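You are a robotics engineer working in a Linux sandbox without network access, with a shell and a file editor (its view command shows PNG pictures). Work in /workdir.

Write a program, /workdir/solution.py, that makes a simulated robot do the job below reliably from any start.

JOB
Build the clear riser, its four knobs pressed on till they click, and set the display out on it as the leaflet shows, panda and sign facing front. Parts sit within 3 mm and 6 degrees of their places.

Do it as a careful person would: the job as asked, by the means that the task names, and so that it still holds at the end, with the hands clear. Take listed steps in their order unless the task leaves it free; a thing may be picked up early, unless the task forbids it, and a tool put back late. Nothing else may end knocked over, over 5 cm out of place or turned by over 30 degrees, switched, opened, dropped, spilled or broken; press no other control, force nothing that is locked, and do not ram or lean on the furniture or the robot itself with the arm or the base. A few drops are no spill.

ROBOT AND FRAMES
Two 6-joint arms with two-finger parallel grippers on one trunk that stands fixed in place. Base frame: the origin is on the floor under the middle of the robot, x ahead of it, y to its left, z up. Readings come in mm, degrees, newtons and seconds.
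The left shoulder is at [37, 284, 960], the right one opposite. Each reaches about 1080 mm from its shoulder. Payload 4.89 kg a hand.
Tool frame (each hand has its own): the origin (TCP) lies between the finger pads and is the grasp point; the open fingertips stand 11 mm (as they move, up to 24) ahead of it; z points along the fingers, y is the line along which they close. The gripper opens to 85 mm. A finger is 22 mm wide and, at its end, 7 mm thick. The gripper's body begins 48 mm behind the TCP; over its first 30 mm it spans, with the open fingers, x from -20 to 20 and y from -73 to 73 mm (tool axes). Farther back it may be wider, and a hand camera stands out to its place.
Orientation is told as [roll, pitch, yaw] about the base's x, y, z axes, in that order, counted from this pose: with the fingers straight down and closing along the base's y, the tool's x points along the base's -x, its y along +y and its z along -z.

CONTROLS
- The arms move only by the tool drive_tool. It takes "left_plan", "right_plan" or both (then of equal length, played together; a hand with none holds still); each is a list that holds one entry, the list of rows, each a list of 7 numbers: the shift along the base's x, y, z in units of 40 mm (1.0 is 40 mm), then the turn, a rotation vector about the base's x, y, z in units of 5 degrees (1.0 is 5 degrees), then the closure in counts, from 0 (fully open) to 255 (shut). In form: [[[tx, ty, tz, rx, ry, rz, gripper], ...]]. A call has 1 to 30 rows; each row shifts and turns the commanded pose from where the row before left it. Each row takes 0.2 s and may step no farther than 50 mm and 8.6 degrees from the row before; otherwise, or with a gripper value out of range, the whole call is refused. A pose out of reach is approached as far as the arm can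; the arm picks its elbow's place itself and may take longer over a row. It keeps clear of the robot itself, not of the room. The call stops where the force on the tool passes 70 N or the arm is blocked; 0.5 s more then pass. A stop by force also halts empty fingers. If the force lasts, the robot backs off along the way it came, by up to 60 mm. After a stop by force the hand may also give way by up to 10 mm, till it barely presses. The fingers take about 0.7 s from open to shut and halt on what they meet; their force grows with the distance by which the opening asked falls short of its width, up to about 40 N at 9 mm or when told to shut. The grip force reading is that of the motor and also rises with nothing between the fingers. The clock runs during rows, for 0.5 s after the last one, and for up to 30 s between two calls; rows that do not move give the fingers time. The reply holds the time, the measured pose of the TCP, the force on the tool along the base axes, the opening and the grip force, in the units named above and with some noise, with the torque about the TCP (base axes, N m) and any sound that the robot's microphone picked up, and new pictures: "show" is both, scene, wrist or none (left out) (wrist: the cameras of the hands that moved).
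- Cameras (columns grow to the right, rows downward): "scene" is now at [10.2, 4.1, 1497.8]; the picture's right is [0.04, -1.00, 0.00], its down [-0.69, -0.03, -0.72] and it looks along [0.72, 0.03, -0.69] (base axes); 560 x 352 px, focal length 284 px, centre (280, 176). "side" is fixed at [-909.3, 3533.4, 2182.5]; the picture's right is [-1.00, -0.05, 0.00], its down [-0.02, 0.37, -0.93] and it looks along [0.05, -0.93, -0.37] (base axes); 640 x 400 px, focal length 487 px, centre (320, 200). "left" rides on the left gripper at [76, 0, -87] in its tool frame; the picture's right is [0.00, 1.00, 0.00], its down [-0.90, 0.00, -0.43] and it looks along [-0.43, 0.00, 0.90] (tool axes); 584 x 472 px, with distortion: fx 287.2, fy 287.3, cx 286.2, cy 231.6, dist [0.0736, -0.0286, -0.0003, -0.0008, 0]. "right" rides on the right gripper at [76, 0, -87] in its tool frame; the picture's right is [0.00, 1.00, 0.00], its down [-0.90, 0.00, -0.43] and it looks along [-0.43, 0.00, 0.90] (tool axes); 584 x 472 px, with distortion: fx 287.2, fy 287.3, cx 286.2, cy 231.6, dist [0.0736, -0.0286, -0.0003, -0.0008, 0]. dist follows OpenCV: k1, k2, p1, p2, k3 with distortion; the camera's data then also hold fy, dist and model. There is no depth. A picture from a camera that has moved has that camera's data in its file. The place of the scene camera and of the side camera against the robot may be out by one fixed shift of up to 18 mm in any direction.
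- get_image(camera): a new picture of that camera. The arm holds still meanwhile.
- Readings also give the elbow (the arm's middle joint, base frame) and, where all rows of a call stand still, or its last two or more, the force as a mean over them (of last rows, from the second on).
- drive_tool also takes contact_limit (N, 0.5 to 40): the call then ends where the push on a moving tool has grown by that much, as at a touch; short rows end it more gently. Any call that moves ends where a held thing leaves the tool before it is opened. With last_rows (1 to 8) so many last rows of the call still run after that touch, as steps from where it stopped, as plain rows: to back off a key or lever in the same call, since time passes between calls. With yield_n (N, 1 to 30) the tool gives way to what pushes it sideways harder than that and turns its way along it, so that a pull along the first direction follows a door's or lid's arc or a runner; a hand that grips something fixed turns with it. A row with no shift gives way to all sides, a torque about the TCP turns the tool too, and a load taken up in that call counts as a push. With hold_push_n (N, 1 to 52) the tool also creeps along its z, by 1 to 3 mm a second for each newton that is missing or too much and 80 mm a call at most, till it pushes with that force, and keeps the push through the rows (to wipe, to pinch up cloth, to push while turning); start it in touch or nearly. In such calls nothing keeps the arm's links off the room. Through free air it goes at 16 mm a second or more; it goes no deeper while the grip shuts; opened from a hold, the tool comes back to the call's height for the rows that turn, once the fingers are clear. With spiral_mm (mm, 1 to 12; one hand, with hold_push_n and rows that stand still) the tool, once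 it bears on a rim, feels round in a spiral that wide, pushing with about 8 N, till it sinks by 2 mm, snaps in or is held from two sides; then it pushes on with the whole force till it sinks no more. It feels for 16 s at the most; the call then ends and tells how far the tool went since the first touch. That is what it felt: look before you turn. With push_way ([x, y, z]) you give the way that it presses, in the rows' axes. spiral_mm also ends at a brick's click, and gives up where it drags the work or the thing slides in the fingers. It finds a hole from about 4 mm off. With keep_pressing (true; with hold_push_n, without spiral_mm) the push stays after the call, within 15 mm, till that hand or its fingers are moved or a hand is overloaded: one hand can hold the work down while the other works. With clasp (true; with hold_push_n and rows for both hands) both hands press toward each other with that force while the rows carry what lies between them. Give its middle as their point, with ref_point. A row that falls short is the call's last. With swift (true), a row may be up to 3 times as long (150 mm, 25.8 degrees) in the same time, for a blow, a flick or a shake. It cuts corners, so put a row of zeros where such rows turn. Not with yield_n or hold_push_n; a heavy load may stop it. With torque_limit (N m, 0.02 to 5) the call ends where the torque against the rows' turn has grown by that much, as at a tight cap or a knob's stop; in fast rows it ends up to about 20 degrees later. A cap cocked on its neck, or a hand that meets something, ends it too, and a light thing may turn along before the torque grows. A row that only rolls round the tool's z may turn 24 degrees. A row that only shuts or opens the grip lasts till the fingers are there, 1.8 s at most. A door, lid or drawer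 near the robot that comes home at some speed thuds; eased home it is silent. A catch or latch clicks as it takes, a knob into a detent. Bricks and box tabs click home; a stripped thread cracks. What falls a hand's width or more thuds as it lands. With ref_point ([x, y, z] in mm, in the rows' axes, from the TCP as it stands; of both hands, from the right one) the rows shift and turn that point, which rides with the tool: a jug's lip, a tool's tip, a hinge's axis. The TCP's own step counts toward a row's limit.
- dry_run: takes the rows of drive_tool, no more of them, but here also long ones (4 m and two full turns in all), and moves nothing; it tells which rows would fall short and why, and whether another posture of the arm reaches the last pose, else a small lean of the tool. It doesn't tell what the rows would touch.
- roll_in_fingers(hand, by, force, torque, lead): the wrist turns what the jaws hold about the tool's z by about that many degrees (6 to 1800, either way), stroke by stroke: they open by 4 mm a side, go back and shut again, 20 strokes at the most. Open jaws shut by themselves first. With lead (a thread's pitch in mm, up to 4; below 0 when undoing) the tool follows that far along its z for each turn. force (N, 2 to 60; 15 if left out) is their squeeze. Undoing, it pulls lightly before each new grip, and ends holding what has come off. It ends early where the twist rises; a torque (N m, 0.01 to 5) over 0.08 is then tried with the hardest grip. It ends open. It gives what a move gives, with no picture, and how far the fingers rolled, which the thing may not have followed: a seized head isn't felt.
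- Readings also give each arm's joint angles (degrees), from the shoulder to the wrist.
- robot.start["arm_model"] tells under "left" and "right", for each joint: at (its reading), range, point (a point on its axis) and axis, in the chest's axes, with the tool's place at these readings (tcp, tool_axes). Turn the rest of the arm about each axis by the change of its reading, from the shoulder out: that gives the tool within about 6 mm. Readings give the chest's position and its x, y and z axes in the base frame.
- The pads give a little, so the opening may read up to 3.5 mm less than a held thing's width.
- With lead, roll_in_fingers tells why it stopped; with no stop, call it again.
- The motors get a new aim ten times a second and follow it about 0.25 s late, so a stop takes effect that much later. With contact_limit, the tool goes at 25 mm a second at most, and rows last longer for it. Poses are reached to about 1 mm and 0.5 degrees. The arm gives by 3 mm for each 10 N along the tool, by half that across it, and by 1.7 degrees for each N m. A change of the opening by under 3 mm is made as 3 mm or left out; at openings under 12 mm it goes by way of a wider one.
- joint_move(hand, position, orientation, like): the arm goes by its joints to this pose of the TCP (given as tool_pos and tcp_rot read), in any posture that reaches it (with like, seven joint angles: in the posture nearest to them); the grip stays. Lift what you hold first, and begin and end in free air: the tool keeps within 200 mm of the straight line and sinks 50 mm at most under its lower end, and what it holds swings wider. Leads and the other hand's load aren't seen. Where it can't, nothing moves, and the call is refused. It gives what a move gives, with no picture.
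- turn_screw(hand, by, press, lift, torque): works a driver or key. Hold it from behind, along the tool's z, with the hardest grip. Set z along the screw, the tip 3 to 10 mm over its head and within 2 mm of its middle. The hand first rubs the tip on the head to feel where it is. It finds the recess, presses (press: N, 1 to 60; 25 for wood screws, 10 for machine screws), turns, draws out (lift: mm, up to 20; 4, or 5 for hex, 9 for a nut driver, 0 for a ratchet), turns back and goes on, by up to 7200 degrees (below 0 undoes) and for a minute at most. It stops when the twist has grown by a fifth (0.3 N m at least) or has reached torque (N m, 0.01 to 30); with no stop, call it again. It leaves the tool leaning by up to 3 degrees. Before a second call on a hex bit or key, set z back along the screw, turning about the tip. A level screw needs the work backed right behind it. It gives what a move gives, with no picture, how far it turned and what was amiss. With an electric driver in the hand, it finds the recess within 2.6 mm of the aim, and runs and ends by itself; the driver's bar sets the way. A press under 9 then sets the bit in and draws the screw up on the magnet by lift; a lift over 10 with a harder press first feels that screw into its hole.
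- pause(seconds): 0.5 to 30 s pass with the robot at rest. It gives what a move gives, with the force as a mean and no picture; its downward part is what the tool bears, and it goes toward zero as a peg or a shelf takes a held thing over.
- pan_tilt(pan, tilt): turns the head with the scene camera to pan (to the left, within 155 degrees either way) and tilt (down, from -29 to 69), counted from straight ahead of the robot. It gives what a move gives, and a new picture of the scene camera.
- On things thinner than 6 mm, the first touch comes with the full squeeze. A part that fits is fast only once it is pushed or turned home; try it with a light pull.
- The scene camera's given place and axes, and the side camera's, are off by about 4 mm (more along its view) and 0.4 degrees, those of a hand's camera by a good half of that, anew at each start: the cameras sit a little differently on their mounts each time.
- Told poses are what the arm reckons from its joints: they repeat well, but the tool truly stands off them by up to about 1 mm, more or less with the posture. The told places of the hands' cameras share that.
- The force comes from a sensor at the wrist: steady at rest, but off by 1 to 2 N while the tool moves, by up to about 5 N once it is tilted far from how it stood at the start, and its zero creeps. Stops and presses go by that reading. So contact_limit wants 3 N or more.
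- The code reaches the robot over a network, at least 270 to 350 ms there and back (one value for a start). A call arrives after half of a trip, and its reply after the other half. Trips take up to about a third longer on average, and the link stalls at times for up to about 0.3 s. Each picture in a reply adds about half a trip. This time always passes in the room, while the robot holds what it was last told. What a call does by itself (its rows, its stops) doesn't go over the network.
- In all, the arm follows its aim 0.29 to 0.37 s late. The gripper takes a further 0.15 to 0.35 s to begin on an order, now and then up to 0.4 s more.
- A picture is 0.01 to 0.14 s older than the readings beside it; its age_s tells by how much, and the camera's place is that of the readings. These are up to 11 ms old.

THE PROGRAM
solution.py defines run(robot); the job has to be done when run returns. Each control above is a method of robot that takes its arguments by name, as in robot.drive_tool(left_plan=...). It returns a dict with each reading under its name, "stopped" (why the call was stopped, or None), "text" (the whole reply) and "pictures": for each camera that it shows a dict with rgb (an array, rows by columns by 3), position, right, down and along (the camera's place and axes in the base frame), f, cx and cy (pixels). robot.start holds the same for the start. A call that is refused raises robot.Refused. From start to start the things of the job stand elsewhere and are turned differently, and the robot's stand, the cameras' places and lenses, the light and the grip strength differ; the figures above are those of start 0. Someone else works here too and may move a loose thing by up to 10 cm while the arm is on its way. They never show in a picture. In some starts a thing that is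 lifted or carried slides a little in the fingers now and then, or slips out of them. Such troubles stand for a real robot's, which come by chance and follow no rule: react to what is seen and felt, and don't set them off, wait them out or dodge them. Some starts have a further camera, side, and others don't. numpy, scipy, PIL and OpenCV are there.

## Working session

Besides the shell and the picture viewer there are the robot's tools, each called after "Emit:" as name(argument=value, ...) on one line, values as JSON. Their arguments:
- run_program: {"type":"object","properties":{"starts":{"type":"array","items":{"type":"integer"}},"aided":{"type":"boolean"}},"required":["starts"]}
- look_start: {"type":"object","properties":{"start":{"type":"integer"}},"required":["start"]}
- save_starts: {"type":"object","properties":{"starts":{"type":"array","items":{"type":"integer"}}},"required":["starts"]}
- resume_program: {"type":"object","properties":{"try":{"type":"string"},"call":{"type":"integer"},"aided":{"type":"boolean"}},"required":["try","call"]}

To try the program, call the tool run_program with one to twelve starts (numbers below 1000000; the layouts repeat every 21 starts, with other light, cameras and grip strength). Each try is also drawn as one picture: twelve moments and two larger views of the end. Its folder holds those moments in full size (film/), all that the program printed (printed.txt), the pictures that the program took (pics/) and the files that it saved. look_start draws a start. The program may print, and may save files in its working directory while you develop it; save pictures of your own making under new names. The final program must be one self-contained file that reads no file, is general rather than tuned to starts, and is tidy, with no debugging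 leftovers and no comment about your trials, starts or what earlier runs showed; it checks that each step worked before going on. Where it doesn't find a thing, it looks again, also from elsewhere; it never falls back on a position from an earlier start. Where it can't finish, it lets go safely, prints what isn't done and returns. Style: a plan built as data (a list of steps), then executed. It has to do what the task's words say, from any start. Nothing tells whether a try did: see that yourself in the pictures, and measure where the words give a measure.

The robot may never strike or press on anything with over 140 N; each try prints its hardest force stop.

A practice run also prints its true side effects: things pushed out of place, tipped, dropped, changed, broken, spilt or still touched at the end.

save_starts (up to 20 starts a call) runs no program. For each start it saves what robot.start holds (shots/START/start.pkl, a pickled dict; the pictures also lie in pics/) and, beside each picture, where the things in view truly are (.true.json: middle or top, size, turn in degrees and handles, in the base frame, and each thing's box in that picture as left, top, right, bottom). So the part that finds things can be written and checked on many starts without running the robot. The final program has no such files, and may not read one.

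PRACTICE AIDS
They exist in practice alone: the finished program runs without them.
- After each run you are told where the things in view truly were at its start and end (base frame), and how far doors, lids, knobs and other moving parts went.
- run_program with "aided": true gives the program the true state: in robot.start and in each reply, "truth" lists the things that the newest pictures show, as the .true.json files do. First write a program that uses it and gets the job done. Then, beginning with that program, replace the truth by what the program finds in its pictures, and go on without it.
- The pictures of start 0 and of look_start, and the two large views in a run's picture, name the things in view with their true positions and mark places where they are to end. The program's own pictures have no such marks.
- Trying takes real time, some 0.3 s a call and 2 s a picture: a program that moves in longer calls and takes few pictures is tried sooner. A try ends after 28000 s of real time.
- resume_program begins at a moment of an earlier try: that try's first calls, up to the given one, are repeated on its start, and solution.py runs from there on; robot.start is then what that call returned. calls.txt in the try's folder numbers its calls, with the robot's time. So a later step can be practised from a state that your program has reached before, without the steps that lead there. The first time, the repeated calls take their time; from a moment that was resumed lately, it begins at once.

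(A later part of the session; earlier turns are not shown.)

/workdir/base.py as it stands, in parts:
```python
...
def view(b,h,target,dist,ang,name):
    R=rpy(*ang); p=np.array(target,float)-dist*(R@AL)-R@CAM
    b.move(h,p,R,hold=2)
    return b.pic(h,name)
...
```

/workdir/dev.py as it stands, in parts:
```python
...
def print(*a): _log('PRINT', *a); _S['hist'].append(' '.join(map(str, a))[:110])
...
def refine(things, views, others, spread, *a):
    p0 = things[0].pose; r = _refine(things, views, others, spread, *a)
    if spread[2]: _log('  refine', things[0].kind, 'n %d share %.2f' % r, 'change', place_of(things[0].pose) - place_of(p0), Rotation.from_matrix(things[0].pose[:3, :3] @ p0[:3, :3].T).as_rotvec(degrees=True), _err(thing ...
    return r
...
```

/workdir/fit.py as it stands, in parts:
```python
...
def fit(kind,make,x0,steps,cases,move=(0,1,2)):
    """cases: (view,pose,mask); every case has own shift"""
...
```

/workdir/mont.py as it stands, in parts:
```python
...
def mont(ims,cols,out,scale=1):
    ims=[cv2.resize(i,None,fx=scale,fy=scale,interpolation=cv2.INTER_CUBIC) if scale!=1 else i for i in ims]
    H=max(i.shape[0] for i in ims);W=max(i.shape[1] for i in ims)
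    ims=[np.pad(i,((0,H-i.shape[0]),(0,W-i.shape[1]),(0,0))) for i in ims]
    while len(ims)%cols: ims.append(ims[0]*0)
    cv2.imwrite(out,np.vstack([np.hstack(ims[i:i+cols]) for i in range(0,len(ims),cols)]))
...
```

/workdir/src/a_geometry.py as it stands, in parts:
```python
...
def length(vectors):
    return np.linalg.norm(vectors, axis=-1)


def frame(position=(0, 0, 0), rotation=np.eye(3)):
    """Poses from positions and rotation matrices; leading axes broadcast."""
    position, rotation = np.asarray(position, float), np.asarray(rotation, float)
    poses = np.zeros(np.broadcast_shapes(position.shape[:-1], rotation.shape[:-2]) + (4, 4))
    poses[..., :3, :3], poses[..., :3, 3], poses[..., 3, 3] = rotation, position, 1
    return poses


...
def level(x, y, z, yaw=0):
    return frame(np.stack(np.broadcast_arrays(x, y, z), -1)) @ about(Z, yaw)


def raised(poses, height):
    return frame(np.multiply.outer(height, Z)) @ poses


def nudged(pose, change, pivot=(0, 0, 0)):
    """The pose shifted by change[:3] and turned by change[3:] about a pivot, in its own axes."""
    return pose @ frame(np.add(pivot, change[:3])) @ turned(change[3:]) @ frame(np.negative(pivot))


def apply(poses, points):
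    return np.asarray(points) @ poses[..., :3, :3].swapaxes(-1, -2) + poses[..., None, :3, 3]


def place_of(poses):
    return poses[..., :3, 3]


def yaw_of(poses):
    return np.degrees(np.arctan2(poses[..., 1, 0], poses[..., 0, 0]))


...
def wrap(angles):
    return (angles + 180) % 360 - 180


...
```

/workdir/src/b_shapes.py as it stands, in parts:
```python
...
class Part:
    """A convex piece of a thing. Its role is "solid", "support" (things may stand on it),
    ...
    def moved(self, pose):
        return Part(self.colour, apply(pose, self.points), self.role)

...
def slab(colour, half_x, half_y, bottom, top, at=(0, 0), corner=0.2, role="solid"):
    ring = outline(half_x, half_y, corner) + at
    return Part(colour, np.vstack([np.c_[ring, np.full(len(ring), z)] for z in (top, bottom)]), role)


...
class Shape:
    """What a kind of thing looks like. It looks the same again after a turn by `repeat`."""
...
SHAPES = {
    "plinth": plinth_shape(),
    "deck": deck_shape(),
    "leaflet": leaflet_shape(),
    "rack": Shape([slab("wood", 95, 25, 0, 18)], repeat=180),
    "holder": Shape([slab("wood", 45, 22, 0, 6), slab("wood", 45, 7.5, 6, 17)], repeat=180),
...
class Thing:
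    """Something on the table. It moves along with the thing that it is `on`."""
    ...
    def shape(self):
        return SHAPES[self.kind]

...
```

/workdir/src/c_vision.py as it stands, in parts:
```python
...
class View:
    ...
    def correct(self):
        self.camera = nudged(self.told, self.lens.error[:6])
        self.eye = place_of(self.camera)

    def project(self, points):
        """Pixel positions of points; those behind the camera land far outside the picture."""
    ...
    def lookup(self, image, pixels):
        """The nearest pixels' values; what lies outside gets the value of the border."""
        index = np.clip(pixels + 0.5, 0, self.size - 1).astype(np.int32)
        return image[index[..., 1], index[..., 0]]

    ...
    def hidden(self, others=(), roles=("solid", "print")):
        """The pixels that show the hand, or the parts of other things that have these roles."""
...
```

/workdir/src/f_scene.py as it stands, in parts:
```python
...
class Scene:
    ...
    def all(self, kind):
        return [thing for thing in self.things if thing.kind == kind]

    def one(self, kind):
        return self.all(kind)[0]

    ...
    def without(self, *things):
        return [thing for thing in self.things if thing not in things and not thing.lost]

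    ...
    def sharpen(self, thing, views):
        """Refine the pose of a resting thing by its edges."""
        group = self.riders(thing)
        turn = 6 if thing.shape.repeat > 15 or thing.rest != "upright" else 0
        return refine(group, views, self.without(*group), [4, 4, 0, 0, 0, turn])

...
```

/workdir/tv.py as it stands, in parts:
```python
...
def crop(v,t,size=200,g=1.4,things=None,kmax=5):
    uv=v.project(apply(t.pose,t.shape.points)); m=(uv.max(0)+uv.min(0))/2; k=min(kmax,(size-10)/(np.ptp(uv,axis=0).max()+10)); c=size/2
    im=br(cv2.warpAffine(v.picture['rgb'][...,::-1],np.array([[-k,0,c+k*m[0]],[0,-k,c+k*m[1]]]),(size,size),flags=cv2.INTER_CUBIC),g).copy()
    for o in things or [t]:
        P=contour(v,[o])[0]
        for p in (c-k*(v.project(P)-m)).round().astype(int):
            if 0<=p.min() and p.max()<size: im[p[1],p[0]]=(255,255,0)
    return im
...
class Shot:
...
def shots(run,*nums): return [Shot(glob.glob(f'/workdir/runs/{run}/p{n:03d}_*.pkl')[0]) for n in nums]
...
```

View /workdir/v/a.png

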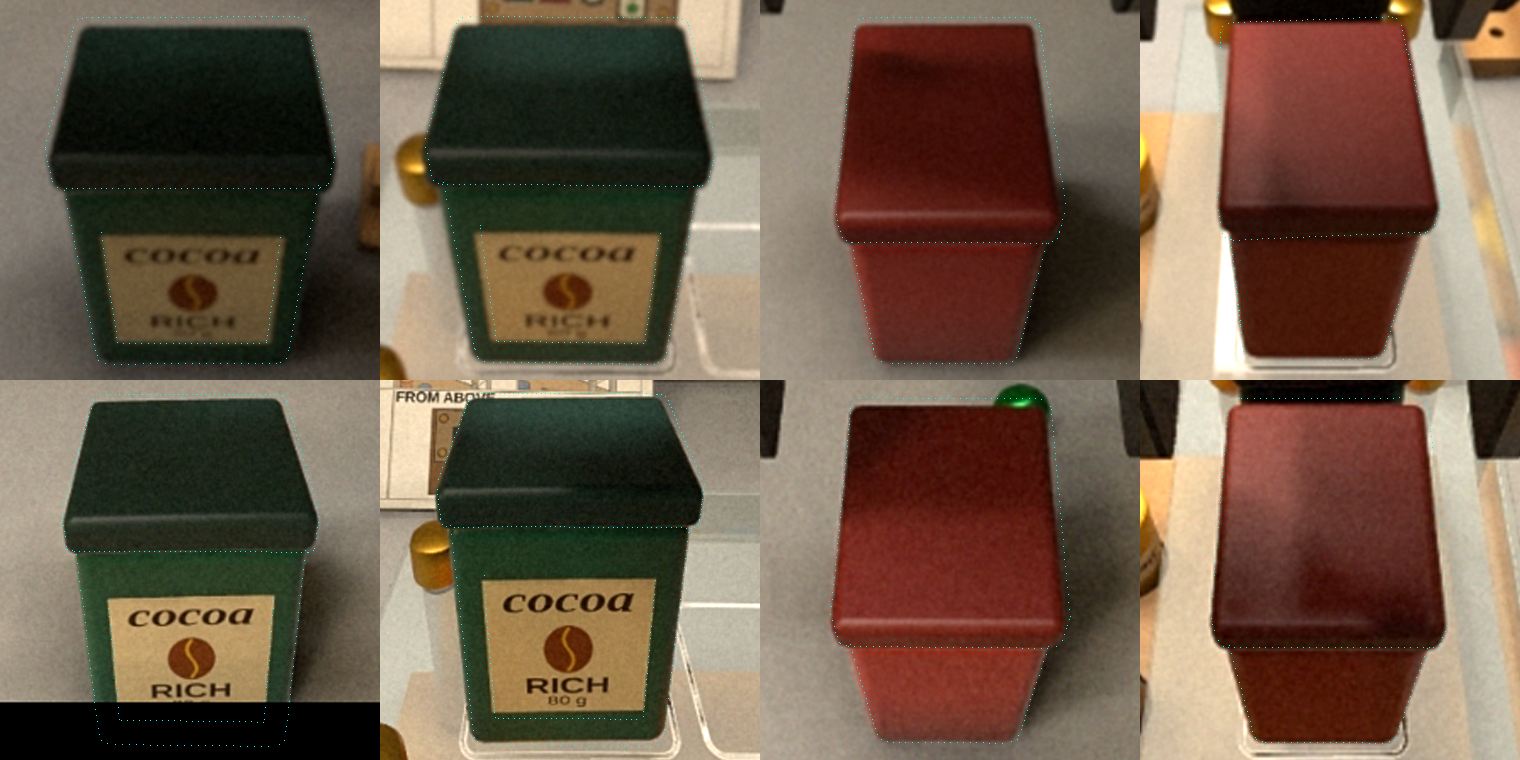

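```bash
cd /workdir && cat > f2.py <<'E'
from fit import *
def tub(p):
    lid=np.vstack([slab('',p[3],p[4],p[5],p[6]-p[7],corner=p[8]).points,slab('',p[3]-p[7],p[4]-p[7],p[6]-1,p[6],corner=max(p[8]-p[7],.3)).points])
    return Shape([slab('red',p[0],p[1],p[12],p[5],corner=p[2]),Part('red',lid),slab('label',p[9],p[1]+.2,p[10],p[11],role='print')],repeat=180)
cases=[]
for run,nums in (('013_start0',(68,70,71,73)),('013_start3',(71,73,74,76))):
    for s,kind,dz in zip(shots(run,*nums),('green tub','green tub','red tub','red tub'),(0,1,0,1)):
        t=s.scene.one(kind); s.scene.sharpen(t,[s.view]); cases.append((s.view,raised(t.pose,dz),s.view.hidden()))
for run in ('013_start0','013_start3','013_start5','011_start1'):
    ref=shots(run,22)[0]
    for n in range(7,19):
        s=shots(run,n)[0]; h=s.name[-5]; s.view.lens.error=ref.lenses[h][0] if hasattr(ref,'lenses') else None
        if s.view.lens.error is None: break
        s.view.correct()
        for kind in ('green tub','red tub'):
            t=ref.scene.one(kind); u=s.view.project(apply(t.pose,t.shape.points))
            if (u>20).all() and (u<s.view.size-20).all() and not s.view.lookup(s.view.hidden(ref.scene.without(t)),u).any() and len(cases)<16: cases.append((s.view,t.pose,s.view.hidden()))
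print(len(cases))
x,off=fit('red tub',tub,[27.2,21.4,3.9,28.8,23,78,87.5,1,2.5,20,12,62,0.5],[.3,.3,.8,.3,.3,.4,.4,.4,.6,.4,.6,.6,.4],cases,(0,1,5))
mont([crop(v,Thing('red tub',nudged(p,o)),300,g=1.6) for (v,p,m),o in zip(cases,off)][:12],6,'v/a.png')
E
time python f2.py
```

```text
8
[27.5, 21.4, 3.1, 28.2, 22.7, 78.0, 86.7, 0.6, 1.3, 20.4, 13.2, 60.8, 1.3] 45.33
[27.5, 21.4, 3.1, 28.2, 22.4, 77.6, 86.7, 0.6, 1.3, 20.4, 14.4, 61.4, 2.1] 48.57
[27.35, 21.4, 2.7, 28.2, 22.4, 77.8, 86.7, 0.6, 1.3, 20.2, 15.0, 60.8, 2.5] 50.09
[27.35, 21.4, 2.7, 28.2, 22.4, 77.8, 86.7, 0.6, 1.3, 20.2, 15.3, 60.2, 2.7] 50.27
[27.35, 21.4, 2.7, 28.2, 22.48, 78.0, 86.6, 0.6, 1.45, 20.2, 15.3, 59.9, 2.6] 50.76
[27.35, 21.4, 2.7, 28.2, 22.48, 78.0, 86.6, 0.6, 1.45, 20.2, 15.3, 60.2, 2.8] 50.93
[[-0.6  1.9  0. ]
 [ 0.6  2.1  0. ]
 [-0.6  0.6  0. ]
 [-0.4 -0.5  0. ]
 [ 0.4  0.2  0. ]
 [ 0.6  1.2  0. ]
 [ 0.6 -0.6  0. ]
 [ 1.  -0.5  0. ]]
real	0m4.396s
user	0m4.455s
sys	0m0.088s
```

```bash
cd /workdir && cat > f3.py <<'E'
from fit import *
def soft(colour,hx,hy,b,t,r):
    rings=[slab('',hx-r*(1-np.cos(a)),hy-r*(1-np.cos(a)),b+r*(1-np.sin(a)),t-r*(1-np.sin(a)),corner=max(r*np.cos(a),.2)).points for a in np.radians([0,45,90])]
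    return Part(colour,np.vstack(rings))
def tub(p):
    return Shape([soft('red',p[0],p[1],0,84,p[2]),soft('red',p[3],p[4],p[5],p[6],p[7]),slab('label',p[8],p[1]+.2,p[9],p[10],role='print')],repeat=180)
cases=[]
def truthpose(s,t):
    o=min((o for o in s.truth if 'tub' in o['name']),key=lambda o:length(o['centre']-t.centre)); return level(*o['centre'][:2],o['centre'][2]-44,o['yaw'])
for run,nums in (('013_start0',(68,70,71,73)),('013_start3',(71,73,74,76))):
    for s,kind,dz in zip(shots(run,*nums),('green tub','green tub','red tub','red tub'),(0,1,0,1)):
        t=s.scene.one(kind); cases.append((s.view,truthpose(s,t),s.view.hidden()))
x,off=fit('red tub',tub,[27.5,21.5,3,29,23,77,88,2.5,20,12,62],[.2,.2,.8,.001,.001,.4,.001,.4,.4,.6,.6],cases,(0,1,5))
print(off[:,5])
for v,p,m in cases:
    t=Thing('red tub',nudged(p,[1,-1,0,0,0,2])); r=refine([t],[v],[],[4,4,0,0,0,6]); print('%d %.2f'%r,place_of(t.pose)-place_of(p),'%.1f'%wrap(yaw_of(t.pose)-yaw_of(p)))
mont([crop(v,Thing('red tub',nudged(p,o)),300,g=1.6) for (v,p,m),o in zip(cases,off)][:12],4,'v/a.png')
# holder
def holder(p):
    return Shape([SHAPES['sign'].parts[0].moved(frame((0,0,6))),slab('wood',p[0],p[1],0,p[2]),slab('wood',p[3],p[4],p[2],p[5])],repeat=180)
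cases=[]
for f in sorted(glob.glob('runs/01[13]_start[01345]/p*take*.pkl')):
    s=Shot(f)
    if s.step.startswith('stand the sign'):
        t=s.scene.one('sign in holder'); s.scene.sharpen(t,[s.view]); cases.append((s.view,t.pose,s.view.hidden()))
x,off=fit('sign in holder',holder,[45,22,6,45,7.5,17],[.5]*6,cases,(0,1,5))
mont([crop(v,Thing('sign in holder',nudged(p,o)),380,g=1.6) for (v,p,m),o in zip(cases,off)][:4],4,'v/b.png')
E
time python f3.py
```

```text
[27.3, 21.5, 3.0, 29.0, 23.0, 77.4, 88.0, 3.3, 20.0, 13.2, 60.8] 47.13
[27.3, 21.3, 3.0, 29.0, 23.0, 77.0, 88.0, 3.7, 20.0, 14.4, 60.2] 49.38
[27.3, 21.3, 3.0, 29.0, 23.0, 76.6, 88.0, 3.9, 20.2, 15.0, 59.9] 50.2
[27.3, 21.3, 3.0, 29.0, 23.0, 76.6, 88.0, 3.9, 20.2, 15.3, 60.2] 50.41
[27.35, 21.3, 3.2, 29.0, 23.0, 76.6, 88.0, 3.9, 20.2, 15.45, 60.5] 50.59
[27.4, 21.3, 3.4, 29.0, 23.0, 76.6, 88.0, 3.9, 20.1, 15.6, 60.8] 50.68
[[-0.2 -1.6  0. ]
 [-0.6 -0.9  0. ]
 [-1.5  0.2  0. ]
 [-0.9  0.6  0. ]
 [-0.1  0.8  0. ]
 [ 0.   0.9  0. ]
 [ 0.5  0.1  0. ]
 [ 0.6  0.   0. ]]
[ 1.  -0.1  0.4  0.  -0.2 -0.2  0.   0. ]
221 0.80 [-1.4  0.5  0. ] 0.8
246 0.86 [-0.8  0.6  0. ] 0.1
170 0.85 [-1.5 -0.   0. ] 0.2
162 0.76 [-0.6 -0.8  0. ] 0.1
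194 0.91 [-0.7 -0.1  0. ] -0.2
277 0.89 [-0.9  0.1  0. ] 0.1
185 0.95 [-0.6  0.1  0. ] -0.1
181 0.93 [-0.  -0.6  0. ] 0.1
[45.5, 21.5, 7.0, 44.5, 8.0, 18.0] 23.95
[45.5, 21.0, 7.5, 45.0, 8.0, 18.0] 24.08
[45.5, 21.0, 7.75, 45.0, 8.0, 17.75] 24.21
[45.5, 21.0, 7.75, 45.0, 8.0, 17.75] 24.21
[45.5, 21.0, 7.88, 45.0, 8.0, 17.88] 24.26
[45.5, 21.0, 7.88, 45.0, 8.0, 17.88] 24.27
[[ 0.4  0.   0. ]
 [ 0.5  0.   0. ]
 [ 0.1  0.1  0. ]
 [ 0.4  0.   0. ]
 [ 0.2  0.1  0. ]
 [-0.5 -0.1  0. ]]
real	0m6.545s
user	0m6.480s
sys	0m0.092s
```

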